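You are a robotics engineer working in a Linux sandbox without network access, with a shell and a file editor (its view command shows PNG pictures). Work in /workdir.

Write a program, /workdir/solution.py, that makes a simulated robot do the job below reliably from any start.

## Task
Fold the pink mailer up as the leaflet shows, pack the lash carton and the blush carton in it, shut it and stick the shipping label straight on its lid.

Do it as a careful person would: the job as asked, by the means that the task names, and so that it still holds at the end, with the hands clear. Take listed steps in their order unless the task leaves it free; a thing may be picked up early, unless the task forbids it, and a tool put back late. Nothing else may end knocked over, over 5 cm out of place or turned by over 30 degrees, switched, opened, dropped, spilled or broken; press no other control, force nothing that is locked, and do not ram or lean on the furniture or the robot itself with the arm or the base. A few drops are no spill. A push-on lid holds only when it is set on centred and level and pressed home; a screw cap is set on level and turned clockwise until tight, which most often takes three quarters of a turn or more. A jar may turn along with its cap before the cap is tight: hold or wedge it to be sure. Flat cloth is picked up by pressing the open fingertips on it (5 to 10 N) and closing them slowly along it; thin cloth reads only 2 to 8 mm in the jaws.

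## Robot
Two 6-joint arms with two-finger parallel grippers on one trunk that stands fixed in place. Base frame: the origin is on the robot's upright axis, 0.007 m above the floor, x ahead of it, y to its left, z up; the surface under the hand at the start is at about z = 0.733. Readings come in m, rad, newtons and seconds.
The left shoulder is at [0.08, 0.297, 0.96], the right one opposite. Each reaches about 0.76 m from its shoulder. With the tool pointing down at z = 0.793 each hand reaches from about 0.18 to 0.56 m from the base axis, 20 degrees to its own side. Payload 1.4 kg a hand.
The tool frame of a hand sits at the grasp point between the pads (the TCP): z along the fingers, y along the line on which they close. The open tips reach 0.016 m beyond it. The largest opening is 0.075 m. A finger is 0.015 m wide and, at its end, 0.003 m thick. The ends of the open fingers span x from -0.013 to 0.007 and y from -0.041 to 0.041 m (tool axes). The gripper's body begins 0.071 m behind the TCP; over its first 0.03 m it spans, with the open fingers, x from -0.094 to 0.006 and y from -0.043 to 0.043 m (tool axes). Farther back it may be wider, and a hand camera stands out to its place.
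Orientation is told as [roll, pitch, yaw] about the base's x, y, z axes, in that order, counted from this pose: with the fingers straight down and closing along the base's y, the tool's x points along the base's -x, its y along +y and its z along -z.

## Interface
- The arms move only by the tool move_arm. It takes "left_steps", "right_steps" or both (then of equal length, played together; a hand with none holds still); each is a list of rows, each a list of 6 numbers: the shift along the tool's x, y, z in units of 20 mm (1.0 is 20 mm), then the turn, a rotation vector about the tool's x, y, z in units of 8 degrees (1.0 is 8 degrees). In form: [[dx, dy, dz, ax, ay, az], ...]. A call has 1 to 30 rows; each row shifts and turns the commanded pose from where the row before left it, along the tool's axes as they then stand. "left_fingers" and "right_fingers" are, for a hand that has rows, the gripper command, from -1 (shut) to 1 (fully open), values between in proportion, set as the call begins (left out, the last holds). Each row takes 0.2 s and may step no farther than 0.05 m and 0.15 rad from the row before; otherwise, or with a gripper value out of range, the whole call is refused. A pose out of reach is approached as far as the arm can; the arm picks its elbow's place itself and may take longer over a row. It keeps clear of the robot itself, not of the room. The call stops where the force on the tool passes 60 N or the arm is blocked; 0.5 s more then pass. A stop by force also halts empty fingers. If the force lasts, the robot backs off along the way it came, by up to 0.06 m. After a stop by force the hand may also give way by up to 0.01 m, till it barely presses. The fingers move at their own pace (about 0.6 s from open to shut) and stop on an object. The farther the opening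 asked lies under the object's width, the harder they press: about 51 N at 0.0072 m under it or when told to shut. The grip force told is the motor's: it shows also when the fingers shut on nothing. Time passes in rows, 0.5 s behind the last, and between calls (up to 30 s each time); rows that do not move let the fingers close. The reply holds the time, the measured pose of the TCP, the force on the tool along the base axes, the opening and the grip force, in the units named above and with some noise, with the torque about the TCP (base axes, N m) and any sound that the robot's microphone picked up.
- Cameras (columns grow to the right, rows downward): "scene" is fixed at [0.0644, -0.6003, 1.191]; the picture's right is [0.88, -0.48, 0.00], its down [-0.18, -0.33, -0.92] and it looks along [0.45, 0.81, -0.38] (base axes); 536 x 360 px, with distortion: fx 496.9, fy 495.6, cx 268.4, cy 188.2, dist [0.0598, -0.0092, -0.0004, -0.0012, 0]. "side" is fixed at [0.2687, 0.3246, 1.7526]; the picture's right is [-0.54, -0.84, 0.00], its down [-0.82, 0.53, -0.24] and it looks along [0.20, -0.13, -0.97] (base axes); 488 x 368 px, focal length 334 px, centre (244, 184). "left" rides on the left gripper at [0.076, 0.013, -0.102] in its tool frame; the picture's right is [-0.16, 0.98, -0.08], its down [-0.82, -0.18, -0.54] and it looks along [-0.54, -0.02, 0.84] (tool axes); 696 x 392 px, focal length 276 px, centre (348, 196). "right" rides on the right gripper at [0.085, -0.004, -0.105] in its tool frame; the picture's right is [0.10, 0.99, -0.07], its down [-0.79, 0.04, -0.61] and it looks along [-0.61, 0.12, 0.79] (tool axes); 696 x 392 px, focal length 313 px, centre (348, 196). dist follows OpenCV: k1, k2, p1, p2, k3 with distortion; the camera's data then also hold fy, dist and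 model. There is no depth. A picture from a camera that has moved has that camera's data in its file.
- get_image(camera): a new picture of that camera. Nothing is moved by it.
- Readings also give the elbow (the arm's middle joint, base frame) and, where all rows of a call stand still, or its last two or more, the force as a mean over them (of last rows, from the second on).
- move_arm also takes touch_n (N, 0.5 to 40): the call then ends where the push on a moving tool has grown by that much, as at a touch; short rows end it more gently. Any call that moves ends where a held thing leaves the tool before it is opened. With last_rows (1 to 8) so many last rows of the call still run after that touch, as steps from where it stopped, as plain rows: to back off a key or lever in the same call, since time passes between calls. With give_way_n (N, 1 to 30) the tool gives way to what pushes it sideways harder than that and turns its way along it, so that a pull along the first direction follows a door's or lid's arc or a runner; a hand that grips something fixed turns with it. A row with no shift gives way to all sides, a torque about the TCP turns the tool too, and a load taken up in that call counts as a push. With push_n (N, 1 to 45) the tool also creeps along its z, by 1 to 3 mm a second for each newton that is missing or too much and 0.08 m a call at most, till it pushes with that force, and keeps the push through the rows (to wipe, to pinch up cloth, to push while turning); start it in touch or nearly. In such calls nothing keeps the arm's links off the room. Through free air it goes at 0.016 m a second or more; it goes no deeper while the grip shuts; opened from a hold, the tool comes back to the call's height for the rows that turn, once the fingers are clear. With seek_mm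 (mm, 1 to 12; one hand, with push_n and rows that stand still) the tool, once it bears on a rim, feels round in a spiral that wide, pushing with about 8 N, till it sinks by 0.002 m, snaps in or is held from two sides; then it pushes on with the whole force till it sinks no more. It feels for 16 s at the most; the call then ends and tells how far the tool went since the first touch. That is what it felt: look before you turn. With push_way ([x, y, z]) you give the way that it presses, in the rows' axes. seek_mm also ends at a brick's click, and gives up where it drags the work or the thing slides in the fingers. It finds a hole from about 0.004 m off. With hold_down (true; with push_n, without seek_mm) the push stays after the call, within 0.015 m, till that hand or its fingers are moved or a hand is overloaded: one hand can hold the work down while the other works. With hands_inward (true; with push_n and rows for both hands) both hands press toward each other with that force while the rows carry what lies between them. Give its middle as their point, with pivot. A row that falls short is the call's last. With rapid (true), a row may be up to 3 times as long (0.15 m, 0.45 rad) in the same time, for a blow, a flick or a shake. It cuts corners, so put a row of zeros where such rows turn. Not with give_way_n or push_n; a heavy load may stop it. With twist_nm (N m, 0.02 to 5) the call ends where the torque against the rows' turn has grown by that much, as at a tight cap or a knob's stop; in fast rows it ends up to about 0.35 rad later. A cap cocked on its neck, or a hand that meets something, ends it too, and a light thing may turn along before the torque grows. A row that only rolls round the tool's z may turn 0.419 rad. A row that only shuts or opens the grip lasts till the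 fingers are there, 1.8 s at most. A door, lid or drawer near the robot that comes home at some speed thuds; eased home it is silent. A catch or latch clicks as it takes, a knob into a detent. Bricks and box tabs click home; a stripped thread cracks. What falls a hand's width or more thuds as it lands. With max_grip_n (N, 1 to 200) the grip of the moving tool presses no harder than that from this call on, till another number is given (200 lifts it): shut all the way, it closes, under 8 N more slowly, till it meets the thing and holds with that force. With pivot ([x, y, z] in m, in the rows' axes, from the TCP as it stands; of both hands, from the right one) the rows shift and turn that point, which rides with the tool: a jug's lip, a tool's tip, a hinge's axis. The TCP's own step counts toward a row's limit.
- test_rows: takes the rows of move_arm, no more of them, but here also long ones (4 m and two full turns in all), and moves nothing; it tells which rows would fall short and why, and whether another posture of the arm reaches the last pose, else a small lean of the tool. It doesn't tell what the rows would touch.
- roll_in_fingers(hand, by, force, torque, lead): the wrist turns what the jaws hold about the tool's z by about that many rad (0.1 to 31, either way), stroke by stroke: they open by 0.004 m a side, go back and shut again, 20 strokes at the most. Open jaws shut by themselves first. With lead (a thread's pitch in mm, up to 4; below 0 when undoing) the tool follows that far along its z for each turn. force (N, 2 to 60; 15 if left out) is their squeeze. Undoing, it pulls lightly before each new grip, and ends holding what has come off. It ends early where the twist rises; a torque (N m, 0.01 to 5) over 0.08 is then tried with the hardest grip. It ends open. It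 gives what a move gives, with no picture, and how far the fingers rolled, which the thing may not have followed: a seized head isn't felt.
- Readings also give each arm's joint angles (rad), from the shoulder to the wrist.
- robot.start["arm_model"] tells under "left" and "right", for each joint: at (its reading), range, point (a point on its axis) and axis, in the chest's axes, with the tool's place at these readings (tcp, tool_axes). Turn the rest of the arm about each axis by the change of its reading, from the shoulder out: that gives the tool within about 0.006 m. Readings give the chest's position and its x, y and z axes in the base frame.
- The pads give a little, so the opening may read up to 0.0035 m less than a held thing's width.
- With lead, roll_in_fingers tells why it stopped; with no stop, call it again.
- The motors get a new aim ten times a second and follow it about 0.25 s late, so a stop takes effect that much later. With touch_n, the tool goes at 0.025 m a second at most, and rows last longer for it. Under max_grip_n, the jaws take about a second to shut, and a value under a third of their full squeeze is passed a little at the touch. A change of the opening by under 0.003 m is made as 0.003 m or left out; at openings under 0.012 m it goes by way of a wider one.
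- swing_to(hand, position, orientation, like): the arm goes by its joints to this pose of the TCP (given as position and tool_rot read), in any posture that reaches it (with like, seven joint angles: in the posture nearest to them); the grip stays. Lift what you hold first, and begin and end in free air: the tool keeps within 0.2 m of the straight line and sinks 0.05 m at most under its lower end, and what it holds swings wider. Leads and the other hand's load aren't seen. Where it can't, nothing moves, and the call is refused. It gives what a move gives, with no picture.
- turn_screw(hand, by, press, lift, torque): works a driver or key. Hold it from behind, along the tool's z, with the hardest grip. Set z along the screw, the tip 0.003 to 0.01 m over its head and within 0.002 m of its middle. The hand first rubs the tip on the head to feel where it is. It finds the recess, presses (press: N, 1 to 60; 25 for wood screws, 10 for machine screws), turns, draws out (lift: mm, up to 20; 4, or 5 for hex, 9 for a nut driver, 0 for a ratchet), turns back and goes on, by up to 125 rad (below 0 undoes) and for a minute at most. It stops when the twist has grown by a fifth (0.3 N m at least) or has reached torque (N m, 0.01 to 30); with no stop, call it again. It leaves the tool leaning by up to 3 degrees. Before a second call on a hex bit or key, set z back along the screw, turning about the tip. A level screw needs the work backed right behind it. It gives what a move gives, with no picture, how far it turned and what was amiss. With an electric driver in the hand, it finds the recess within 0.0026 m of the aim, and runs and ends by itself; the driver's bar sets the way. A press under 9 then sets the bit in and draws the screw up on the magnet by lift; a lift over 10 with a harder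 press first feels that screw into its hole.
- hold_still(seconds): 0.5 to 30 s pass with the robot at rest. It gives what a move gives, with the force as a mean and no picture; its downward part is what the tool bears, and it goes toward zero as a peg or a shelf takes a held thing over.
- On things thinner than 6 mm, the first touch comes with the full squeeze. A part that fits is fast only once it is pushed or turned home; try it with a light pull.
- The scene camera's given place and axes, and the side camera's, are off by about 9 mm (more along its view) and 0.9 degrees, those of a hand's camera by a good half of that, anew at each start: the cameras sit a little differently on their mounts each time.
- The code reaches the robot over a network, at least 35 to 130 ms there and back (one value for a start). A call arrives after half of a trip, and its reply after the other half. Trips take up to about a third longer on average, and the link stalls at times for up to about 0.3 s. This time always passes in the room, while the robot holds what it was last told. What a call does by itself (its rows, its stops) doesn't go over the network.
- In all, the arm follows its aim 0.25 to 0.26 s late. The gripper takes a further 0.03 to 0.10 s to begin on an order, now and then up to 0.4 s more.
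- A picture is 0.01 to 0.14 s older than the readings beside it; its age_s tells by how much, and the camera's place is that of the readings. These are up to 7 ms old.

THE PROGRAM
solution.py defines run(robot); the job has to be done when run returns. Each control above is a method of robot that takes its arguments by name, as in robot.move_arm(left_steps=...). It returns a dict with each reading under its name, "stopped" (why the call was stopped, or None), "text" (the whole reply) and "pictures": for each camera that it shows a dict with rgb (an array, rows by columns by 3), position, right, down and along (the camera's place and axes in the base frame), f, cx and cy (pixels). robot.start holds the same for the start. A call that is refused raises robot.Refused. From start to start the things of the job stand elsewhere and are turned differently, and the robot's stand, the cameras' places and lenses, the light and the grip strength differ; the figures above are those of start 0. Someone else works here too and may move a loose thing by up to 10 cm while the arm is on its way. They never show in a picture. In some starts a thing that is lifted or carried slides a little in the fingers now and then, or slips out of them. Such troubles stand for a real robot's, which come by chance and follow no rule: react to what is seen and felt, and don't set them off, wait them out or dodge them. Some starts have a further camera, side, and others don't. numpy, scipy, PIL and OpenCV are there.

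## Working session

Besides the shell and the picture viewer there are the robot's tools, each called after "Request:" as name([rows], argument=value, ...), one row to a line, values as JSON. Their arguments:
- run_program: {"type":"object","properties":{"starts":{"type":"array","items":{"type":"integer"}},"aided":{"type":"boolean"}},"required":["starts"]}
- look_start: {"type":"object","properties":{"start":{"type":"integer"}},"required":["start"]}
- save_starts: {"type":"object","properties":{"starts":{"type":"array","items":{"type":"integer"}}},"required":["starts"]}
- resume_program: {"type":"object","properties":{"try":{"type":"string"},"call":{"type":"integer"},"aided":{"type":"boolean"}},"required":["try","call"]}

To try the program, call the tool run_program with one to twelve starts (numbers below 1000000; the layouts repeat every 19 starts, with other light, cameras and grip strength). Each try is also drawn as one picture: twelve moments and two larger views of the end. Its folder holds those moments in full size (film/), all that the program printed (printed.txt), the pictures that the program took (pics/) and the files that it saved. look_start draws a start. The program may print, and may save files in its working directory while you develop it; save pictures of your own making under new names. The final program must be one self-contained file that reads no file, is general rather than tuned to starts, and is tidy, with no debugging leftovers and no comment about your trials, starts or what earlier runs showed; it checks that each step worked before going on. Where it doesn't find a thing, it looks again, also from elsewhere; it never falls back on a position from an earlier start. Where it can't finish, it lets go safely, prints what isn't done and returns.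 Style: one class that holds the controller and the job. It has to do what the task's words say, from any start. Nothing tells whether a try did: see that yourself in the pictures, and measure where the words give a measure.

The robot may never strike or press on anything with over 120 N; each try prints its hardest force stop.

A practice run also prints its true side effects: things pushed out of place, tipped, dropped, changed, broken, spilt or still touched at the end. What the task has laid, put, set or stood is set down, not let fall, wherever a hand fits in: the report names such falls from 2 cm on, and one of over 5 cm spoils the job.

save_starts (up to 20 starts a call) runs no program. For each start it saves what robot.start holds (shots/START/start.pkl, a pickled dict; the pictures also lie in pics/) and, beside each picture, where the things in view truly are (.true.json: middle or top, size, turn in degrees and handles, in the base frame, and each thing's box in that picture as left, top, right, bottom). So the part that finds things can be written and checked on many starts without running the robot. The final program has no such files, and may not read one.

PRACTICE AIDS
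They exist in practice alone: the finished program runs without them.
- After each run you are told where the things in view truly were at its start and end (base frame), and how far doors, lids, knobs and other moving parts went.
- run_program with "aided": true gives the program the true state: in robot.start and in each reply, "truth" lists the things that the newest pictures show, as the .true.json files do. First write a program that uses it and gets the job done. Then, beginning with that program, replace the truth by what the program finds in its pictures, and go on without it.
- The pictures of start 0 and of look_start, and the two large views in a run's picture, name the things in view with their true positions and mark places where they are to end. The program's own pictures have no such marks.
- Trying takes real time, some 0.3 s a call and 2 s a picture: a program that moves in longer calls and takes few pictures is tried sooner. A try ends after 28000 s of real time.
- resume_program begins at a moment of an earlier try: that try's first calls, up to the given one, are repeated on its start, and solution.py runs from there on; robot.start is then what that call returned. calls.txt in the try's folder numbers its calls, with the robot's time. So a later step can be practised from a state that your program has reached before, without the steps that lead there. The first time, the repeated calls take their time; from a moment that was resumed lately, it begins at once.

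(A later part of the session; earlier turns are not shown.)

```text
truly, parts that move: pink mailer left front ear turns from 90 (shut) to 0 (open) degrees: -0 at the start, -0 to 158.5 on the way, 89.5 at the end; pink mailer left inner wall turns from 90 (shut) to 0 (open) degrees: 0 at the start, 0 to 105.8 on the way, 93.3 at the end; pink mailer left wall top turns from 90 (shut) to 0 (open) degrees: 0 at the start, 0 to 99.1 on the way, 86.1 at the end; pink mailer left outer wall turns from 90 (shut) to 0 (open) degrees: -0 at the start, -7.6 to 90.4 on the way, 89.6 at the end; pink mailer front wall turns from 90 (shut) to 0 (open) degrees: 0 at the start, 0 to 120.6 on the way, 89.3 at the end; pink mailer right front ear turns from 90 (shut) to 0 (open) degrees: -0 at the start, -2.1 to 171.3 on the way, 89.5 at the end; pink mailer right outer wall turns from 90 (shut) to 0 (open) degrees: -0 at the start, -1.6 to 90.4 on the way, 89.6 at the end; pink mailer right wall top turns from 90 (shut) to 0 (open) degrees: 0 at the start, 0 to 98.1 on the way, 86 at the end

start 1022: the program ran to its end; ended at 867 s after 579 calls; force stops 0; side effects: none; picture: runs/136_start1022/film.png
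truly, at the start (base frame, m): pink mailer middle [0.354, 0.031, 0.743], turned -89.0 degrees; lash carton middle [0.266, 0.363, 0.75], turned 163.0 degrees; pink mailer inside top [0.358, 0.031, 0.745], turned -89.0 degrees; blush carton middle [0.383, 0.398, 0.751], turned -34.0 degrees; shipping label middle [0.498, -0.21, 0.817], turned -74.0 degrees; pink mailer left inner wall middle [0.35, 0.23, 0.743], turned to 0.0 degrees (shut 90.0, open 0.0); pink mailer left wall top middle [0.35, 0.196, 0.743], turned to 0.0 degrees (shut 90.0, open 0.0); pink mailer left outer wall middle [0.351, 0.161, 0.743], turned to -0.0 degrees (shut 90.0, open 0.0); pink mailer left front ear middle [0.265, 0.149, 0.743], turned to -0.0 degrees (shut 90.0, open 0.0); pink mailer left back ear middle [0.438, 0.153, 0.743], turned to 0.0 degrees (shut 90.0, open 0.0); pink mailer front wall middle [0.267, 0.029, 0.743], turned to 0.0 degrees (shut 90.0, open 0.0); pink mailer right inner wall middle [0.359, -0.168, 0.743], turned to 0.0 degrees (shut 90.0, open 0.0); pink mailer left lid wing middle [0.526, 0.146, 0.743], turned to 0.0 degrees (shut 90.0, open 0.0); pink mailer back wall middle [0.442, 0.033, 0.743], turned to -0.0 degrees (shut 90.0, open 0.0); pink mailer right wall top middle [0.358, -0.134, 0.743], turned to 0.0 degrees (shut 90.0, open 0.0); label feeder middle [0.537, -0.198, 0.779], turned -74.0 degrees
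truly, at the end (base frame, m): shipping label middle [0.422, 0.089, 0.806], turned -90.0 degrees; pink mailer left wall top middle [0.422, 0.183, 0.806], turned to 86.6 degrees (shut 90.0, open 0.0); pink mailer right wall top middle [0.421, -0.007, 0.806], turned to 88.4 degrees (shut 90.0, open 0.0); pink mailer left outer wall middle [0.422, 0.187, 0.775], turned to 89.6 degrees (shut 90.0, open 0.0); pink mailer left inner wall middle [0.422, 0.18, 0.776], turned to 92.7 degrees (shut 90.0, open 0.0); pink mailer right outer wall middle [0.421, -0.01, 0.775], turned to 89.6 degrees (shut 90.0, open 0.0); pink mailer right inner wall middle [0.421, -0.003, 0.775], turned to 90.9 degrees (shut 90.0, open 0.0); pink mailer lid middle [0.422, 0.088, 0.804], turned to 91.4 degrees (shut 90.0, open 0.0); label feeder middle [0.537, -0.198, 0.779], turned -74.0 degrees; pink mailer tuck flap middle [0.367, 0.089, 0.773], turned to 88.1 degrees (shut 90.0, open 0.0); pink mailer front wall middle [0.364, 0.089, 0.774], turned to 89.3 degrees (shut 90.0, open 0.0); pink mailer back wall middle [0.477, 0.088, 0.775], turned to 91.0 degrees (shut 90.0, open 0.0); mailer leaflet middle [0.785, 0.137, 0.874], turned -83.0 degrees; wax strip box middle [0.781, 0.522, 0.813], turned -91.0 degrees
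truly, parts that move: pink mailer left inner wall turns from 90 (shut) to 0 (open) degrees: 0 at the start, 0 to 106 on the way, 92.7 at the end; pink mailer left wall top turns from 90 (shut) to 0 (open) degrees: 0 at the start, 0 to 98.1 on the way, 86.6 at the end; pink mailer left outer wall turns from 90 (shut) to 0 (open) degrees: -0 at the start, -7.1 to 90.4 on the way, 89.6 at the end; pink mailer left front ear turns from 90 (shut) to 0 (open) degrees: -0 at the start, -0 to 155.1 on the way, 89.5 at the end; pink mailer left back ear turns from 90 (shut) to 0 (open) degrees: 0 at the start, -78.8 to 171.9 on the way, 89.5 at the end; pink mailer front wall turns from 90 (shut) to 0 (open) degrees: 0 at the start, 0 to 120.6 on the way, 89.3 at the end; pink mailer right inner wall turns from 90 (shut) to 0 (open) degrees: 0 at the start, 0 to 108.6 on the way, 90.9 at the end; pink mailer left lid wing turns from 90 (shut) to 0 (open) degrees: 0 at the start, 0 to 166.7 on the way, 90 at the end

start 1014: the program ran to its end; ended at 814 s after 567 calls; force stops 0; side effects: none; picture: runs/136_start1014/film.png
truly, at the start (base frame, m): pink mailer middle [0.438, 0.067, 0.744], turned -120.0 degrees; lash carton middle [0.371, 0.335, 0.751], turned 91.0 degrees; pink mailer inside top [0.442, 0.065, 0.745], turned -120.0 degrees; blush carton middle [0.466, 0.375, 0.751], turned -131.0 degrees; shipping label middle [0.464, -0.27, 0.817], turned -65.0 degrees; pink mailer left front ear middle [0.423, 0.215, 0.744], turned to -0.0 degrees (shut 90.0, open 0.0); pink mailer right front ear middle [0.303, 0.007, 0.744], turned to -0.0 degrees (shut 90.0, open 0.0); pink mailer front wall middle [0.362, 0.111, 0.744], turned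 to 0.0 degrees (shut 90.0, open 0.0); pink mailer right wall top middle [0.356, -0.075, 0.744], turned to 0.0 degrees (shut 90.0, open 0.0); pink mailer right inner wall middle [0.339, -0.105, 0.744], turned to 0.0 degrees (shut 90.0, open 0.0); pink mailer right outer wall middle [0.373, -0.045, 0.744], turned to -0.0 degrees (shut 90.0, open 0.0); pink mailer left outer wall middle [0.503, 0.18, 0.744], turned to -0.0 degrees (shut 90.0, open 0.0); pink mailer left wall top middle [0.521, 0.21, 0.744], turned to 0.0 degrees (shut 90.0, open 0.0); pink mailer left inner wall middle [0.538, 0.24, 0.744], turned to 0.0 degrees (shut 90.0, open 0.0); pink mailer right back ear middle [0.453, -0.08, 0.744], turned to 0.0 degrees (shut 90.0, open 0.0); pink mailer left back ear middle [0.573, 0.128, 0.744], turned to 0.0 degrees (shut 90.0, open 0.0)
truly, at the end (base frame, m): shipping label middle [0.41, 0.052, 0.806], turned -87.0 degrees; pink mailer left wall top middle [0.404, 0.149, 0.807], turned to 87.5 degrees (shut 90.0, open 0.0); pink mailer right wall top middle [0.415, -0.041, 0.807], turned to 92.8 degrees (shut 90.0, open 0.0); pink mailer left inner wall middle [0.404, 0.145, 0.776], turned to 91.8 degrees (shut 90.0, open 0.0); pink mailer right outer wall middle [0.415, -0.045, 0.775], turned to 89.6 degrees (shut 90.0, open 0.0); pink mailer right inner wall middle [0.414, -0.038, 0.775], turned to 86.6 degrees (shut 90.0, open 0.0); label feeder middle [0.501, -0.253, 0.78], turned -65.0 degrees; pink mailer lid middle [0.41, 0.054, 0.804], turned to 91.4 degrees (shut 90.0, open 0.0); pink mailer front wall middle [0.353, 0.051, 0.775], turned to 89.4 degrees (shut 90.0, open 0.0); pink mailer tuck flap middle [0.356, 0.051, 0.774], turned to 88.2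 degrees (shut 90.0, open 0.0); pink mailer back wall middle [0.465, 0.057, 0.775], turned to 91.0 degrees (shut 90.0, open 0.0)
truly, parts that move: pink mailer left front ear turns from 90 (shut) to 0 (open) degrees: -0 at the start, -0 to 155 on the way, 89.5 at the end; pink mailer right front ear turns from 90 (shut) to 0 (open) degrees: -0 at the start, -1.8 to 169.2 on the way, 89.5 at the end; pink mailer front wall turns from 90 (shut) to 0 (open) degrees: 0 at the start, 0 to 121.6 on the way, 89.4 at the end; pink mailer right wall top turns from 90 (shut) to 0 (open) degrees: 0 at the start, 0 to 97.7 on the way, 92.8 at the end; pink mailer right inner wall turns from 90 (shut) to 0 (open) degrees: 0 at the start, -0.3 to 108.5 on the way, 86.6 at the end; pink mailer right outer wall turns from 90 (shut) to 0 (open) degrees: -0 at the start, -0.8 to 90.4 on the way, 89.6 at the end; pink mailer left outer wall turns from 90 (shut) to 0 (open) degrees: -0 at the start, -12.6 to 90.4 on the way, 89.6 at the end; pink mailer left wall top turns from 90 (shut) to 0 (open) degrees: 0 at the start, -0.3 to 98.2 on the way, 87.5 at the end

start 1009: the program ran to its end; ended at 875 s after 602 calls; force stops 0; side effects: none; picture: runs/136_start1009/film.png
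truly, at the start (base frame, m): pink mailer middle [0.403, 0.031, 0.736], turned -145.0 degrees; lash carton middle [0.534, 0.415, 0.743], turned 149.0 degrees; pink mailer inside top [0.405, 0.028, 0.737], turned -145.0 degrees; blush carton middle [0.425, 0.345, 0.744], turned 123.0 degrees; shipping label middle [0.435, -0.27, 0.81], turned -135.0 degrees; label feeder middle [0.463, -0.299, 0.772], turned -135.0 degrees; pink mailer front wall middle [0.352, 0.103, 0.736], turned to 0.0 degrees (shut 90.0, open 0.0); pink mailer left front ear middle [0.451, 0.171, 0.736], turned to -0.0 degrees (shut 90.0, open 0.0); pink mailer right front ear middle [0.255, 0.033, 0.736], turned to -0.0 degrees (shut 90.0, open 0.0); pink mailer right lid wing middle [0.413, -0.176, 0.736], turned to 0.0 degrees (shut 90.0, open 0.0); pink mailer left outer wall middle [0.509, 0.106, 0.736], turned to -0.0 degrees (shut 90.0, open 0.0); pink mailer left wall top middle [0.538, 0.126, 0.736], turned to 0.0 degrees (shut 90.0, open 0.0); pink mailer left inner wall middle [0.566, 0.145, 0.736], turned to 0.0 degrees (shut 90.0, open 0.0); pink mailer right outer wall middle [0.296, -0.044, 0.736], turned to -0.0 degrees (shut 90.0, open 0.0); pink mailer tuck flap middle [0.551, -0.18, 0.736], turned to -0.0 degrees (shut 90.0, open 0.0); pink mailer right back ear middle [0.355, -0.109, 0.736], turned to 0.0 degrees (shut 90.0, open 0.0)
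truly, at the end (base frame, m): shipping label middle [0.432, 0.033, 0.798], turned -88.0 degrees; pink mailer left wall top middle [0.431, 0.126, 0.799], turned to 87.0 degrees (shut 90.0, open 0.0); pink mailer left outer wall middle [0.431, 0.129, 0.768], turned to 89.6 degrees (shut 90.0, open 0.0); pink mailer left inner wall middle [0.432, 0.122, 0.768], turned to 92.4 degrees (shut 90.0, open 0.0); pink mailer right wall top middle [0.438, -0.064, 0.799], turned to 85.8 degrees (shut 90.0, open 0.0); label feeder middle [0.463, -0.298, 0.772], turned -135.0 degrees; pink mailer right outer wall middle [0.438, -0.068, 0.768], turned to 89.6 degrees (shut 90.0, open 0.0); pink mailer right inner wall middle [0.438, -0.061, 0.769], turned to 93.6 degrees (shut 90.0, open 0.0); pink mailer right lid wing middle [0.438, -0.056, 0.773], turned to 90.1 degrees (shut 90.0, open 0.0); pink mailer lid middle [0.435, 0.031, 0.797], turned to 91.3 degrees (shut 90.0, open 0.0); pink mailer tuck flap middle [0.381, 0.029, 0.766], turned to 88.3 degrees (shut 90.0, open 0.0); pink mailer front wall middle [0.378, 0.029, 0.767], turned to 89.3 degrees (shut 90.0, open 0.0); pink mailer back wall middle [0.49, 0.033, 0.768], turned to 91.1 degrees (shut 90.0, open 0.0)
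truly, parts that move: pink mailer front wall turns from 90 (shut) to 0 (open) degrees: 0 at the start, 0 to 126 on the way, 89.3 at the end; pink mailer left front ear turns from 90 (shut) to 0 (open) degrees: -0 at the start, -0 to 160.1 on the way, 89.5 at the end; pink mailer right front ear turns from 90 (shut) to 0 (open) degrees: -0 at the start, -2.6 to 165.3 on the way, 89.5 at the end; pink mailer right lid wing turns from 90 (shut) to 0 (open) degrees: 0 at the start, 0 to 166.4 on the way, 90.1 at the end; pink mailer left outer wall turns from 90 (shut) to 0 (open) degrees: -0 at the start, -12.3 to 90.4 on the way, 89.6 at the end; pink mailer left wall top turns from 90 (shut) to 0 (open) degrees: 0 at the start, 0 to 98.1 on the way, 87 at the end; pink mailer left inner wall turns from 90 (shut) to 0 (open) degrees: 0 at the start, 0 to 106.6 on the way, 92.4 at the end; pink mailer right outer wall turns from 90 (shut) to 0 (open) degrees: -0 at the start, -0 to 90.4 on the way, 89.6 at the end
Trouble while raising the front and back walls: stopped in row 2 (left hand): the arm was blocked; the commanded pose is now the measured one.
```

```bash
cd /workdir && ls && ls runs | tail -15 && wc -l src/*.py && cat sh.sh x.sh l.sh b.sh build.sh
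```

```text
__pycache__
b.sh
base
build.sh
des.py
dev
dry.py
ed.py
f.sh
feas.py
final_134.py
g.sh
geo.py
grid.py
h.sh
kin_t.py
l.sh
last.sh
lay.py
lay.sh
lib.py
m.sh
mk.py
mont.py
opt.py
p1.py
pics
r.sh
reg.py
rep.py
runs
s.sh
sh.sh
shots
solution.py
src
src_v10
src_v11
src_v12
src_v5
src_v6
src_v7
src_v8
src_v9
st
start0
strip.py
sw.py
sw2.py
sw3.py
sw3case.py
t1.py
t10.py
t100.py
t101.py
t102.py
t11.py
t12.py
t13.py
t14.py
t15.py
t16.py
t17.py
t18.py
t19.py
t2.py
t20.py
t21.py
t22.py
t23.py
t24.py
t25.py
t26.py
t27.py
t28.py
t29.py
t3.py
t30.py
t31.py
t32.py
t33.py
t34.py
t35.py
t36.py
t4.py
t40.py
t41.py
t42.py
t43.py
t44.py
t5.py
t50.py
t51.py
t52.py
t53.py
t54.py
t55.py
t6.py
t60.py
t61.py
t62.py
t63.py
t64.py
t65.py
t66.py
t7.py
t70.py
t71.py
t72.py
t73.py
t74.py
t75.py
t76.py
t77.py
t78.py
t79.py
t8.py
t80.py
t81.py
t82.py
t83.py
t84.py
t85.py
t86.py
t87.py
t88.py
t89.py
t9.py
t90.py
t91.py
t92.py
t93.py
t94.py
t95.py
tab.py
tk.py
v
w.sh
x.sh
y.sh
z.sh
135_start1023
135_start1024
135_start1026
136_start1007
136_start1008
136_start1009
136_start1012
136_start1013
136_start1014
136_start1018
136_start1020
136_start1022
136_start1024
136_start1025
136_start1026
   451 src/a_head.py
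   212 src/b_core.py
   142 src/c_calib.py
   207 src/c_see.py
   119 src/c_track.py
   141 src/d_plan.py
   384 src/e_fold.py
   124 src/f_lid.py
   157 src/f_pack.py
    96 src/g_label.py
   175 src/h_job.py
     5 src/z_run.py
  2213 total
#!/bin/bash
# sh.sh run [maxlines]: log lines of the shut stage
awk '/== state [0-9]+ tuck/{f=1} /== state [0-9]+ shut/{f=0} f' /workdir/runs/$1/out.txt | grep -vE "\] seen|\[.stops so far: .*. *\]$" | sed -E "s/ F\[[^]]*\]//g; s/^\[([0-9]+) [0-9.]+\]/\1/; s/ (${H:-lbe|lfe|rbe|rfe|lo|ro|lt|rt|li|ri})=-?[0-9]+//g; s/\[ /[/g" | tr -s ' ' | cut -c1-${W:-190} | head -${2:-40}
#!/bin/bash
# x.sh run from to : log lines between two call numbers
awk -v a=$2 -v b=$3 '/^\[/{n=substr($1,2)+0} n>=a&&n<=b' /workdir/runs/$1/out.txt | grep -vE "\] seen|\[.stops so far: .*. *\]$" | sed -E "s/ F\[[^]]*\]//g; s/^\[([0-9]+) [0-9.]+\]/\1/; s/ (${H:-lbe|lfe|llw|l})=-?[0-9]+//g; s/\[ /[/g" | tr -s ' ' | cut -c1-${W:-150}
#!/bin/bash
# last run's log, side stage
cd /workdir; r=${1:-$(ls runs | tail -1)}; date +%H:%M; cat runs/$r/out.txt | H=${H:-'lbe|lfe|llw|rlw|l|t|rbe|rfe|row|riw|rwt'} W=${W:-130} ./y.sh | sed -E 's/ box\[[^]]*\] -?[0-9]+//'
#!/bin/bash
# b.sh K : dev build that runs K steps
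cd /workdir; K=$1 ./build.sh dev/e30.py
#!/bin/bash
# build.sh exp.py : dev build ; build.sh : final
cd /workdir
if [ -n "$1" ]; then cat src/[a-y]_*.py dev/devlib.py $@ > solution.py; echo "K=${K:-99}" >> solution.py; cat src/[a-y]_*.py dev/devlib.py > lib.py; else python3 strip.py > solution.py; fi
python3 -m py_compile solution.py
```

```bash
cd /workdir && cat src/f_lid.py src/g_label.py
```

```text
    # ---------------------------------------------------------------- the lid

    def over_tray(self, hand):
        """A path point from which the hand can come down on the open lid."""
        return self.near(hand, (-170, 10, 220), slant(35, 10), (-1, 0, 0))

    def turn_wing(self, hand):
        """Pinches a wing, pulls the lid upright by it and bends it so that it stays half way in."""
        def point(lid, angle, back=0, pull=0):
            along = turn(1, (11 - angle / 10) * DEG) @ slant(90, -35)
            return self.near(hand, (-108, 184, CARD / 2) - back * along, along, push=(0, -pull, 0),
                             on=self.panel("left wing", lid=lid, wing=angle))

        lid, wing = self.angles["lid"], self.angles[hand + " wing"]
        self.go(hand, [self.aside(hand), point(lid, wing, 75), point(lid, wing)], 44, speed=200); status(self, "astride", hand); snap(self, "t")
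        self.grip_card(hand, "lid's wing")
        if lid < -6:
            self.go(hand, [point(lid / 2, wing, 0, 2)] + [point(14, 20, 0, 3)] * 2); status(self, "upright", hand)
        self.go(hand, [point(0, angle) for angle in (35, 60, 85, 102)]); status(self, "turned", hand); snap(self, "t f")
        self.go(hand, [point(0, 80), point(0, 60), point(0, 50, 70)], 44); status(self, "off", hand)
        self.angles["lid"] = 0

    def fold_wing(self, hand, jaws):
        """Pushes a wing on round with one finger and narrows the jaws over it and the lid; it springs back square."""
        def point(angle, push=0, gap=3, radius=39, width=66):
            frame = self.panel("left wing", lid=self.angles["lid"] + 2.5 * push * np.cos(angle * DEG), wing=angle)
            place = carry(frame, (-87.2 - radius, 172 + angle / 17, -gap))
            return self.near(hand, place, slant(42, 0), (1, 0, 0), push * frame[:3, 2], (0, width / 2, 0))

        half_round = self.near(hand, (-190, 20, 130), slant(45, 0))
        self.go(hand, [half_round, point(20, 0, 16, 80), point(40, 0, 8, 28)], 66, speed=200); status(self, "at", hand); snap(self, "t")
        self.go(hand, [point(54, 0.5, 3, 29), point(70, 3, 3, 32), point(90, 3.3, 3, 34)], speed=100); status(self, 90, hand); snap(self, "t")
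        self.go(hand, [point(115, 3.3, 3, 35), point(135, 3.3, 3, 37)], speed=100); status(self, 135, hand); snap(self, "t f")
        path = [point(angle, 0, 2, 38, width) for angle, width in [(135, 50), (145, 26)] + [(165, 14)] * 3]
        self.go(hand, path, jaws, squeeze=200); status(self, 170, hand); snap(self, "t")
        path = [path[-1], point(150, 0, 2, 34, 36), point(120, 0, 2, 34), point(80, 0, 40, 34)]
        self.go(hand, path + [half_round, self.aside(hand)], 66); status(self, "off", hand)

    def fold_tuck(self, hand):
        """Pinches the tuck flap on the upright lid and bends it so that it stays half way in."""
        def point(angle, lid, back=0):
            along = slant(90, -65)
            return self.near(hand, (-55, 258, CARD / 2) - back * along, along, (-1, 0, 0),
                             on=self.panel("tuck", lid=lid, tuck=angle))

        above = self.near(hand, (-115, carry(self.panel("lid"), (0, 270, 0))[1], 215), slant(30, 0), (-1, 0, 0))
        self.go(hand, [self.over_tray(hand), above, point(0, self.angles["lid"])], 36, speed=200); status(self, "at", hand)
        self.grip_card(hand, "tuck flap")
        self.go(hand, [point(angle, -5) for angle in (20, 45, 70, 92)]); status(self, 90, hand)
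        self.go(hand, [point(70, -3), point(45, 0)]); status(self, 45, hand)
        self.go(hand, [point(45, 0, back) for back in (0, 0, 50)], 36); status(self, "off", hand)

    def lower_lid(self):
        """Pushes the lid down with its tuck flap outside, so that it stays half shut."""
        def point(lid, up=0, press=0):
            place = carry(self.panel("tuck", lid=lid), (-10, 250, 0)) + [0, 20, up]
            return self.near("left", place, slant(35, 0), (-1, 0, 0), (0, 0, -press))

        lid = self.angles["lid"]
        self.go("left", [self.over_tray("left"), point(lid, 45)], 40, speed=200); status(self, "over", "left")
        self.go("left", [point(lid, 3)] + [point(angle, 0, 1.8) for angle in np.linspace(lid + 12, 80, 5)], speed=100); status(self, 80, "left")
        self.go("left", [point(50), point(45, 40)]); status(self, "off", "left")

    def horn(self, y, z, pitch, push=(0, 0, 0)):
        """The path point at which the back of a left finger, with the jaws 60 mm open, faces the tuck flap."""
        return self.near("left", (20, y, z), slant(pitch, 90) + [0.6, 0, 0], (-1, 0, 0), push, (0, -30, 0))

    def behind(self, x=-12, y=64.5, z=33, push=0):
        """The path point at which the right hand backs the mailer's back wall."""
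        return self.near("right", (x, y, z), slant(58, 0), push=(0, -push, 0), at=(-25, y, 55))

    def hook_tuck(self):
        """Bends the tuck flap in by its edge with a left finger, which ends between it and the front wall."""
        def bend(lid, tuck, pitch, force):
            """Pushes the flap's edge toward the lid's hinge; tells by how much the finger fell short."""
            edge = carry(self.panel("tuck", lid=lid, tuck=tuck), (0, 286, 0))
            push = force * unit([0, 56.5, 57] - edge)
            self.move(speed=60, left=[self.horn(edge[1] - 5.5, edge[2] - 18, pitch, push)],
                      right=[self.behind(push=0.9 * push[1])]); status(self, f"bend {tuck} {force:.1f}", "left", "right"); snap(self, "L", 1.5)
            return -self.lag("left") @ self.box[:3, 1]

        lid, tuck = self.angles["lid"], self.angles["tuck"]
        _, y, z = carry(self.panel("tuck"), (0, 286, 0))
        self.move(fingers={"left": 60, "right": 46}, speed=200,
                  left=[self.horn(y - 24, z + 25, 0)] * 2 + [self.horn(y - 22, z - 18, -8)],
                  right=[self.behind(-130, 74, 120), self.behind(-30, 74, 50), self.behind()])
        self.settle(*SIDE); status(self, "behind", *SIDE)
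        force = 0
        for *step, more in ((lid, tuck + 12, -8, 1.2), (lid / 2 + 21, 78, -6, 0.8), (41, 98, -2, 0.5),
                            (43, 112, 4, 0.3), (50, 112, 10, 0), (58, 112, 18, 0)):
            force = np.clip(force + more + 0.08 * bend(*step, force + more), 0, 4.5)
        self.move(speed=60, left=[self.horn(-43, 40, 24, (0, force, -1.5))] * 2, right=[self.behind(push=0.9 * force)])
        self.move(left=[self.horn(-47, 40, 24)], right=[self.behind()]); status(self, "hooked", *SIDE); snap(self, "L", 1.5)

    def tuck_in(self):
        """Pushes the lid down with the right fingertips; the left finger serves as a shoehorn and slides out flat."""
        def point(lid, up=0, press=0):
            place = carry(self.panel("lid", lid=lid), (-42, 181, 0)) + [0, 0, up]
            return self.near("right", place, slant(45, -10), (-1, 0, 0), (0, press * (lid - 76) / 30, -press))

        self.go("right", [self.behind(y=84), self.behind(-70, 80, 135), point(55, 35)], 0, speed=200); status(self, "above", *SIDE)
        self.go("right", [point(58, 3), point(62, 0, 6)], speed=60)
        for press in (17, 25):
            self.go("right", [point(70, 0, press)] * 2, speed=60); status(self, f"in{press}", *SIDE); snap(self, "L f", 1.2)
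            if self.lag("right")[2] < -1:
                break
        self.move(speed=60, left=[self.horn(-47, 52, 52)], right=[point(74, 0, 6)]); status(self, "turn", *SIDE)
        self.move(speed=60, left=[self.horn(-59, 66, 52), self.horn(-85, 95, 52)], right=[point(82, 0, 10)]); status(self, "out", *SIDE)
        self.move(speed=100, left=[self.shifted("left", (-60, -10, 30))], right=[point(85, 0, 8)])
        self.go("right", [point(85), point(85, 40)]); status(self, "shut", *SIDE)

    def on_top(self, hand, x, y, up, press=0):
        """The path point at which shut fingertips press on the shut lid."""
        return self.near(hand, (x, y, LID_TOP + up), slant(25, 0), (-1, 0, 0), (0, 0, -press))

    def press_lid(self):
        """Presses the lid home and holds it there until its crease has set."""
        point = partial(self.on_top, "right", -30, -22)
        self.go("right", [point(45), point(0), point(0, 14)], 0, speed=100)
        self.wait(7); status(self, "held", "right")
        height = self.place_of("right")[2]
        self.go("right", [point(0), point(70)]); status(self, "off", "right")
        require(abs(height - LID_TOP) < 10, "the lid did not go down")

    # ---------------------------------------------------------------- the label

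    def on_label(self, frame, dip, rake, back=0, up=0):
        """The path point at which the right hand has the label's near end between its jaws."""
        tilt = turn(0, -dip * DEG)
        rot = aimed(tilt @ slant(90, 90 + rake), tilt @ slant(90, rake))
        return spot(frame, (rake * abs(rake) / 90, -29.5 - back, up), rot)

    def laying(self, lid, rake, back=0, up=0):
        """The path point at which the right hand lays the label on a frame, as flat as its body lets it."""
        return self.on_label(lid, 18 + rake**2 / 200, rake, back, up)

    def turn_mailer(self, target):
        """Turns the shut mailer left to a pose, with fingers behind its left end and in front of its right end."""
        def beside(*steps):
            return {hand: [self.near(hand, (-70, sign * (62 + gap), z), slant(15, 0), (-1, 0, 0)) for gap, z in steps]
                    for hand, sign in SIDE.items()}

        self.move(fingers=dict.fromkeys(SIDE, 0), speed=200, **beside((18, 140), (18, 45)))
        self.move(speed=60, **beside((0, 45))); status(self, "beside", *SIDE)
        self.box = target
        self.move(speed=40, **beside((0, 45), (0, 45))); status(self, "turned", *SIDE)
        self.move(**beside((16, 45), (16, 120)))
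        self.locate(SIDE)

    def label_approach(self, dip, rake):
        """How wide the jaws open to take the label, and the path points that bring them down before its end."""
        width = 26 + 1.2 * (dip - 25)
        back = 31 - width / 2 * np.sin(dip * DEG)
        return width, [self.on_label(self.label, dip, rake, back, up) for up in (75, 40, 0)]

    def label_grasp(self, box):
        """The best way to bring the label to a mailer at a pose: its merit, the label's frame there, dip and rake."""
        def rated(yaw, dip, rake):
            lid = box @ level_pose(0, 0, LID_TOP, yaw)
            ease = self.ease("right", *self.label_approach(dip, rake)[1], self.laying(lid, rake, 22, 4), feeder=False)
            return min(ease, 12) - (dip + abs(rake)) / 6, lid, dip, rake

        options = product((0, np.pi), range(25, 51, 5), range(-39, 40, 13))
        return max((rated(*option) for option in options), key=lambda way: way[0])

    def take_label(self):
        """Pinches the label's free end and peels it off the feeder; gives its frame on the lid and the grasp's rake."""
        self.find_label()
        turned = level_pose(*self.box[:3, 3], -57 * DEG)
        if self.label_grasp(turned)[0] > self.label_grasp(self.box)[0] + 8:
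            self.turn_mailer(turned)
            self.find_label()
        _, lid, dip, rake = self.label_grasp(self.box)
        point = partial(self.on_label, self.label, dip, rake)
        width, path = self.label_approach(dip, rake)
        self.go("right", path, width, speed=200)
        self.settle("right"); status(self, f"before {dip} {rake} {_:.0f}", "right")
        self.go("right", [point()], speed=60)
        self.settle("right", within=2)
        self.grip("right"); status(self, "grip", "right")
        self.way_back["right"] = [point(10, 70), point()]
        self.go("right", [point(10, 70)], speed=60)
        return lid, rake

    def line_label_up(self, lid, rake):
        """Looks at the held label over the lid; gives the frame to aim at, which allows for how it sits in the jaws."""
        self.go("right", [self.laying(lid, rake, 0, 70), self.laying(lid, rake, -2, 40)], speed=120)
        self.go("left", [self.near("left", (x, 20, 165), slant(8, 0), (-1, 0, 0)) for x in (-200, -28)], 75, speed=200)
        self.settle("right"); status(self, "above", "right")
        usual = self.tip("right") @ invert(self.on_label(BASE, -6, rake)[0])
        held = self.trace_label([self.look("left")], usual)
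        require(held is not None, "the label was not seen in the jaws")
        slip = invert(held) @ usual; dprint('slip', slip[:2, 3], yaw_of(slip) / DEG); cartons(self)
        lid = lid @ (slip if abs(yaw_of(slip)) > 4 * DEG else pose(slip[:3, 3]))
        self.go("right", [self.laying(lid, rake, -2, 40)])
        self.settle("right")
        return lid

    def lay_label(self, lid, rake):
        """Lays the held label on the lid, pins it with the left hand while the right lets go, and dabs it down."""
        point, top = partial(self.laying, lid, rake), partial(self.on_top, "left")
        pin = partial(top, 0, 15 * np.sign(lid[0, 1]))
        self.way_back.clear()
        self.move(fingers={"left": 0}, speed=50, left=[self.goal["left"]],
                  right=[point(-2, 26), point(1, 14), point(3, 4)]); status(self, "down", "right")
        self.go("left", [pin(15), pin(0), pin(0, 8), pin(0, 8)], speed=100); status(self, "press", "left", "right")
        self.go("right", [point(3, 8)] * 3 + [point(24, 9)], 14, speed=40); status(self, "out", "right")
        self.go("right", [(pose((0, -aside, 0)) @ point(24, up)[0], SLACK)
                          for aside, up in ((40, 30), (110, 80), (230, 90))]); status(self, "away", "right")
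        dabs = [top(x, y, up, press) for x, y in ((0, -10), (-14, -30), (20, -30), (20, 30), (-14, 30))
                for up, press in ((12, 0), (0, 0), (0, 6), (0, 6), (0, 0), (12, 0))]
        self.go("left", [pin(0), pin(12)] + dabs, speed=100); status(self, "dabbed", "left")

    def label_on_lid(self):
        """Whether the left camera sees the label lying straight in the middle of the lid."""
        views = self.look_from(left=self.on_top("left", 25, 0, 70))
        label = self.trace_label(views, self.box @ pose((0, 0, LID_TOP)), hidden=-np.inf); cartons(self); dprint('on lid', label is not None and ((invert(self.box) @ label)[:2, 3], wrap(yaw_of(label) - yaw_of(self.box)) / DEG))
        self.go("left", [self.stand_by("left")], speed=220)
        return label is not None and abs(wrap(yaw_of(label) - yaw_of(self.box))) < 8 * DEG
```

```bash
cd /workdir && cat src/h_job.py src/z_run.py; ./sh.sh 136_start1007 60
```

```text
    # ---------------------------------------------------------------- the job, stage by stage

    def survey(self):
        """Calibrates on the blank, finds the table and the things on it, and plans where to work."""
        self.look_round(self.calibrate())
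        self.find_label()
        self.plan_places(); dprint({k: v[:2, 3].round().tolist() for k, v in self.places.items()}, self.corner[:2, 3])

    def lay_out(self):
        """Moves the cartons out of the way and slides the blank to where both hands reach it."""
        self.clear_room()
        self.locate(SIDE)
        self.bring_blank()

    def raise_walls(self):
        """Creases the front and back walls so that they stay up."""
        angles = self.angles
        if max(angles["front"], angles["back"]) < 12:
            self.bring_blank()
            self.bend_back_wall(self.places["walls"])
            self.locate(["left"], {"back": 22, "left back ear": 22})
            require(angles["back"] >= 12, "the back wall stayed flat")
        if angles["front"] < 20:
            self.raise_front_wall()
        else:
            self.take_front_wall("right", partial(self.on_front_wall, "right", max(40, angles["front"])))
        self.crease_front_wall()
        self.take_wing()
        self.crease_back_wall()
        self.leave_front_wall("right")
        self.locate(SIDE, {"front": 61, "back": 90, "lid": -32,
                           "left back ear": -41, "right back ear": -41, "left front ear": 16})
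        require(angles["front"] > 40 and angles["back"] > 70, "a wall sprang back too far")

    def build_side(self, hand):
        """Folds a side's ears in, raises its outer wall, rolls the inner wall over them and locks it."""
        angles, outer, inner = self.angles, hand + " outer", hand + " inner"
        self.hold_front_wall(OTHER[hand], self.places[hand])
        self.locate([hand])
        if angles[outer] < 75:
            self.clicked = False
            for berth, wall in product((0, 4, 8), ("back", "front")):
                if angles[f"{hand} {wall} ear"] < 68:
                    self.fold_ear(hand, wall, berth)
                    self.locate([hand], {f"{hand} {wall} ear": 85})
            require(min(angles[hand + " back ear"], angles[hand + " front ear"]) >= 62, "an ear sprang back too far")
            if angles[outer] < 28:
                if not self.rolled:
                    self.straighten_back_wall(hand)
                self.lift_side(hand)
                self.locate([hand], {outer: 44, inner: 0})
                require(angles[outer] >= 28, "the outer wall stayed down")
            self.roll_side(hand)
            self.lock_side(hand)
        for tries in range(3):
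            self.locate([hand], {outer: 90, inner: 86})
            require(angles[outer] >= 75, "the inner wall did not lock")
            self.press_ridge(hand)
            if self.clicked:
                break
            require(tries < 2, "the tabs did not click home")
            self.lock_side(hand, from_above=True)
        self.leave_front_wall(OTHER[hand])
        self.locate(SIDE, {outer: 90, inner: 90})
        require(angles[outer] >= 75, "the side came open again")
        loose = set(self.loose_creases()) | {hand + " top"}
        self.rolled.add(hand)
        angles.update(dict.fromkeys(loose - set(self.loose_creases()), 90))

    def pack(self):
        """Lays both cartons in the tray where the lid's flaps pass them."""
        self.go("right", [self.near("right", (-260, -80, 150), slant(20, 25), slant(90, -120))])
        shifts = dict.fromkeys(CARTONS, 0)
        for _ in range(12):
            self.look_into_tray()
            name = next((name for name in CARTONS if self.jut(name) > 1 + 1.5 * shifts[name]), None)
            if name is None:
                return self.locate(SIDE)
            if self.in_tray(self.cartons[name][0]):
                self.shift_carton(name)
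                shifts[name] += 1
            else:
                self.bring_carton(name)
        raise RuntimeError("a carton is not in its place in the tray")

    def bend_flaps(self, hand):
        """Folds the lid's wing on a hand's side; the right hand then creases the tuck flap too."""
        angles, wing = self.angles, hand + " wing"
        self.hold_front_wall(OTHER[hand], self.places["lid"] if hand == "left" else None)
        self.locate([hand])
        if angles[wing] < 40:
            self.turn_wing(hand)
        for least, jaws in ((83, 14), (82, 12), (80, 0)):
            if angles[wing] < least:
                self.fold_wing(hand, jaws)
                self.locate([hand], {wing: 85})
        require(angles[wing] >= 80, "the wing sprang back too far")
        if hand == "right":
            self.fold_tuck(hand)
        self.leave_front_wall(OTHER[hand])
        self.locate(SIDE, {"lid": 0, "tuck": 44} if hand == "right" else ())
        require(hand == "left" or angles["tuck"] > 25, "the tuck flap sprang back too far")

    def shut(self):
        """Lowers the lid, tucks its flap in behind the front wall and presses it home."""
        if self.angles["lid"] < 30:
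            self.lower_lid()
            self.locate(SIDE, {"lid": 43, "tuck": self.angles["tuck"]})
        if self.angles["lid"] < 66:
            self.hook_tuck()
            self.tuck_in()
            self.locate(SIDE, {"lid": 88, "tuck": 90})
            require(self.angles["lid"] >= 66, "the tuck flap did not stay in")
        self.press_lid()
        self.angles["tuck"] = 90
        self.locate(SIDE, {"lid": 90})
        require(self.angles["lid"] > 87.5, "the lid is not home")

    def stick_label(self):
        """Takes the label off its feeder and sticks it on the middle of the lid."""
        if not self.label_on_lid():
            lid, rake = self.take_label()
            self.lay_label(self.line_label_up(lid, rake), rake)
            require(self.label_on_lid(), "the label does not lie straight on the lid")

    def back_off(self):
        """Puts back what a hand carries, lets go of the mailer and takes both hands clear."""
        for hand in sorted(SIDE, key=lambda name: -self.load[name][0, 2]):
            with suppress(RuntimeError, self.robot.Refused):
                if hand in self.way_back:
                    self.go(hand, self.rise(hand, 90) + self.way_back.pop(hand), speed=100)
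            with suppress(RuntimeError, self.robot.Refused):
                here = self.tip(hand)
                self.go(hand, [(here, SLACK)] * 3, min(75, self.opening(hand) + 30))
                self.go(hand, [(here @ pose((0, 0, -45)), SLACK)])
            with suppress(RuntimeError, self.robot.Refused):
                self.go(hand, self.rise(hand))
            with suppress(RuntimeError, self.robot.Refused):
                self.go(hand, [self.stand_by(hand)])

    def stages(self):
        """The job's stages in their order, by name."""
        return {"finding the things": self.survey,
                "laying the blank out": self.lay_out,
                "raising the front and back walls": self.raise_walls,
                "folding the right side": partial(self.build_side, "right"),
                "folding the left side": partial(self.build_side, "left"),
                "packing the cartons": self.pack,
                "folding the left wing": partial(self.bend_flaps, "left"),
                "folding the right wing and the tuck flap": partial(self.bend_flaps, "right"),
                "shutting the lid": self.shut,
                "sticking the label on": self.stick_label}

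    def attempt(self, name, stage):
        """Does a stage and tells whether it worked; after a trouble it backs off, looks anew and tries again."""
        for tries in range(4):
            try:
                if tries and self.places:
                    self.locate(SIDE, self.angles)
                stage()
                return True
            except (RuntimeError, self.robot.Refused) as trouble:
                print(f"Trouble while {name}: {trouble}."); troubled(self)
                self.back_off()
        return False

    def work(self):
        """Does the whole job and prints how it ended."""
        stages = self.stages()
        for index, (name, stage) in enumerate(stages.items()):
            if not self.attempt(name, stage):
                print("Not done: " + ", ".join(list(stages)[index:]) + ".")
                return
        print("The mailer is folded, packed, shut and labelled.")


def run(robot):
    """Does the job with a robot."""
    MailerJob(robot).work()
== state 467 tuck
468 over l[0 -1 0] w40.0 box[-2 0 0] 1 bw=90 llw=93 lwt=87 riw=93 rlw=81 row=90 rwt=87 tf=47
469 80 l[-2 -2 3] w39.7 box[-2 0 0] 1 bw=91 fw=90 liw=93 llw=93 low=90 lwt=87 l=86 rlw=89 rwt=94 tf=42
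470 off l[0 -1 -5] w40.0 box[1 2 0] 1 fw=90 liw=93 llw=93 lwt=87 l=46 riw=86 rlw=88 row=90 rwt=94 tf=42
479 behind l[0 -1 -1] w60.5 r[0 -1 -4] w46.4 box[-2 0 0] 0 fw=90 liw=93 llw=93 low=90 lwt=87 l=46 riw=86 rlw=88 row=90 rwt=94 tf=42
480 bend 52.11590363311283 1.2 l[2 0 3] w60.2 r[-1 -3 -4] w46.4 box[-2 0 1] -0 fw=90 liw=93 llw=93 low=90 lwt=87 l=42 riw=86 rlw=88 row=90 rwt=94 tf=60
481 bend 78 2.0 l[1 -2 4] w60.2 r[0 -2 -4] w46.2 box[-2 0 1] -0 tilt1 fw=90 liw=93 llw=93 low=90 lwt=87 l=42 riw=86 rlw=88 row=90 rwt=94 tf=81
482 bend 98 2.7 l[1 -1 3] w60.2 r[0 -1 -3] w46.2 box[-2 0 1] -1 tilt1 fw=90 liw=93 llw=93 low=90 lwt=87 l=38 riw=86 rlw=87 row=90 rwt=94 tf=100
483 bend 112 3.1 l[1 6 3] w60.2 r[1 -2 -3] w46.2 box[-2 -1 1] -1 tilt1 fw=90 liw=93 llw=93 low=90 lwt=87 l=38 riw=86 rlw=87 row=90 rwt=94 tf=119
484 bend 112 2.6 l[1 9 3] w60.2 r[0 -1 -2] w46.4 box[-2 0 1] -1 fw=90 liw=93 llw=93 low=90 lwt=87 l=44 riw=86 rlw=88 row=90 rwt=94 tf=120
485 bend 112 1.9 l[2 8 5] w60.2 r[0 -2 -3] w46.4 box[-2 0 0] -1 fw=90 liw=93 llw=93 low=90 lwt=87 l=52 riw=86 rlw=88 row=90 rwt=94 tf=118
487 hooked l[1 1 -1] w60.2 r[0 1 -1] w46.4 box[-2 2 0] -2 fw=90 liw=93 llw=93 low=90 lwt=87 l=61 riw=86 rlw=88 row=90 rwt=94 tf=114
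488 above l[1 1 -1] w60.2 r[2 -1 -6] w0.0 box[-1 3 0] -2 fw=89 liw=93 llw=93 low=90 lwt=87 l=61 riw=86 rlw=88 row=90 rwt=94 tf=114
490 in17 l[1 -3 -3] w60.2 r[2 2 -1] w0.0 box[-1 3 0] -3 fw=86 liw=93 llw=93 low=90 lwt=87 l=79 riw=86 rlw=89 row=90 rwt=94 tf=108
491 turn l[-2 -13 2] w59.9 r[1 -11 -4] w0.0 box[-2 -14 0] -0 fw=85 liw=93 llw=93 low=90 lwt=86 l=82 riw=86 rlw=89 row=90 rwt=93 tf=120
492 out l[-8 -6 -25] w60.2 r[-7 -12 4] w0.0 box[-11 -48 7] 3 tilt6 fw=85 liw=93 llw=93 low=90 lwt=86 l=89 riw=86 rlw=89 row=90 rwt=93 tf=115
494 shut l[4 2 -2] w60.5 r[2 -2 -6] w0.0 box[-12 -43 0] 1 fw=89 liw=93 llw=93 low=90 lwt=86 l=90 riw=86 rlw=89 row=90 rwt=93 tf=89
501 held r[0 1 4] w0.0 bw=91 fw=89 liw=93 llw=93 low=90 lwt=86 l=92 riw=86 rlw=89 row=90 rwt=93 tf=88
502 off r[1 -2 -8] w0.0 bw=91 fw=89 liw=93 llw=93 low=90 lwt=86 l=92 riw=86 rlw=89 row=90 rwt=93 tf=88
```

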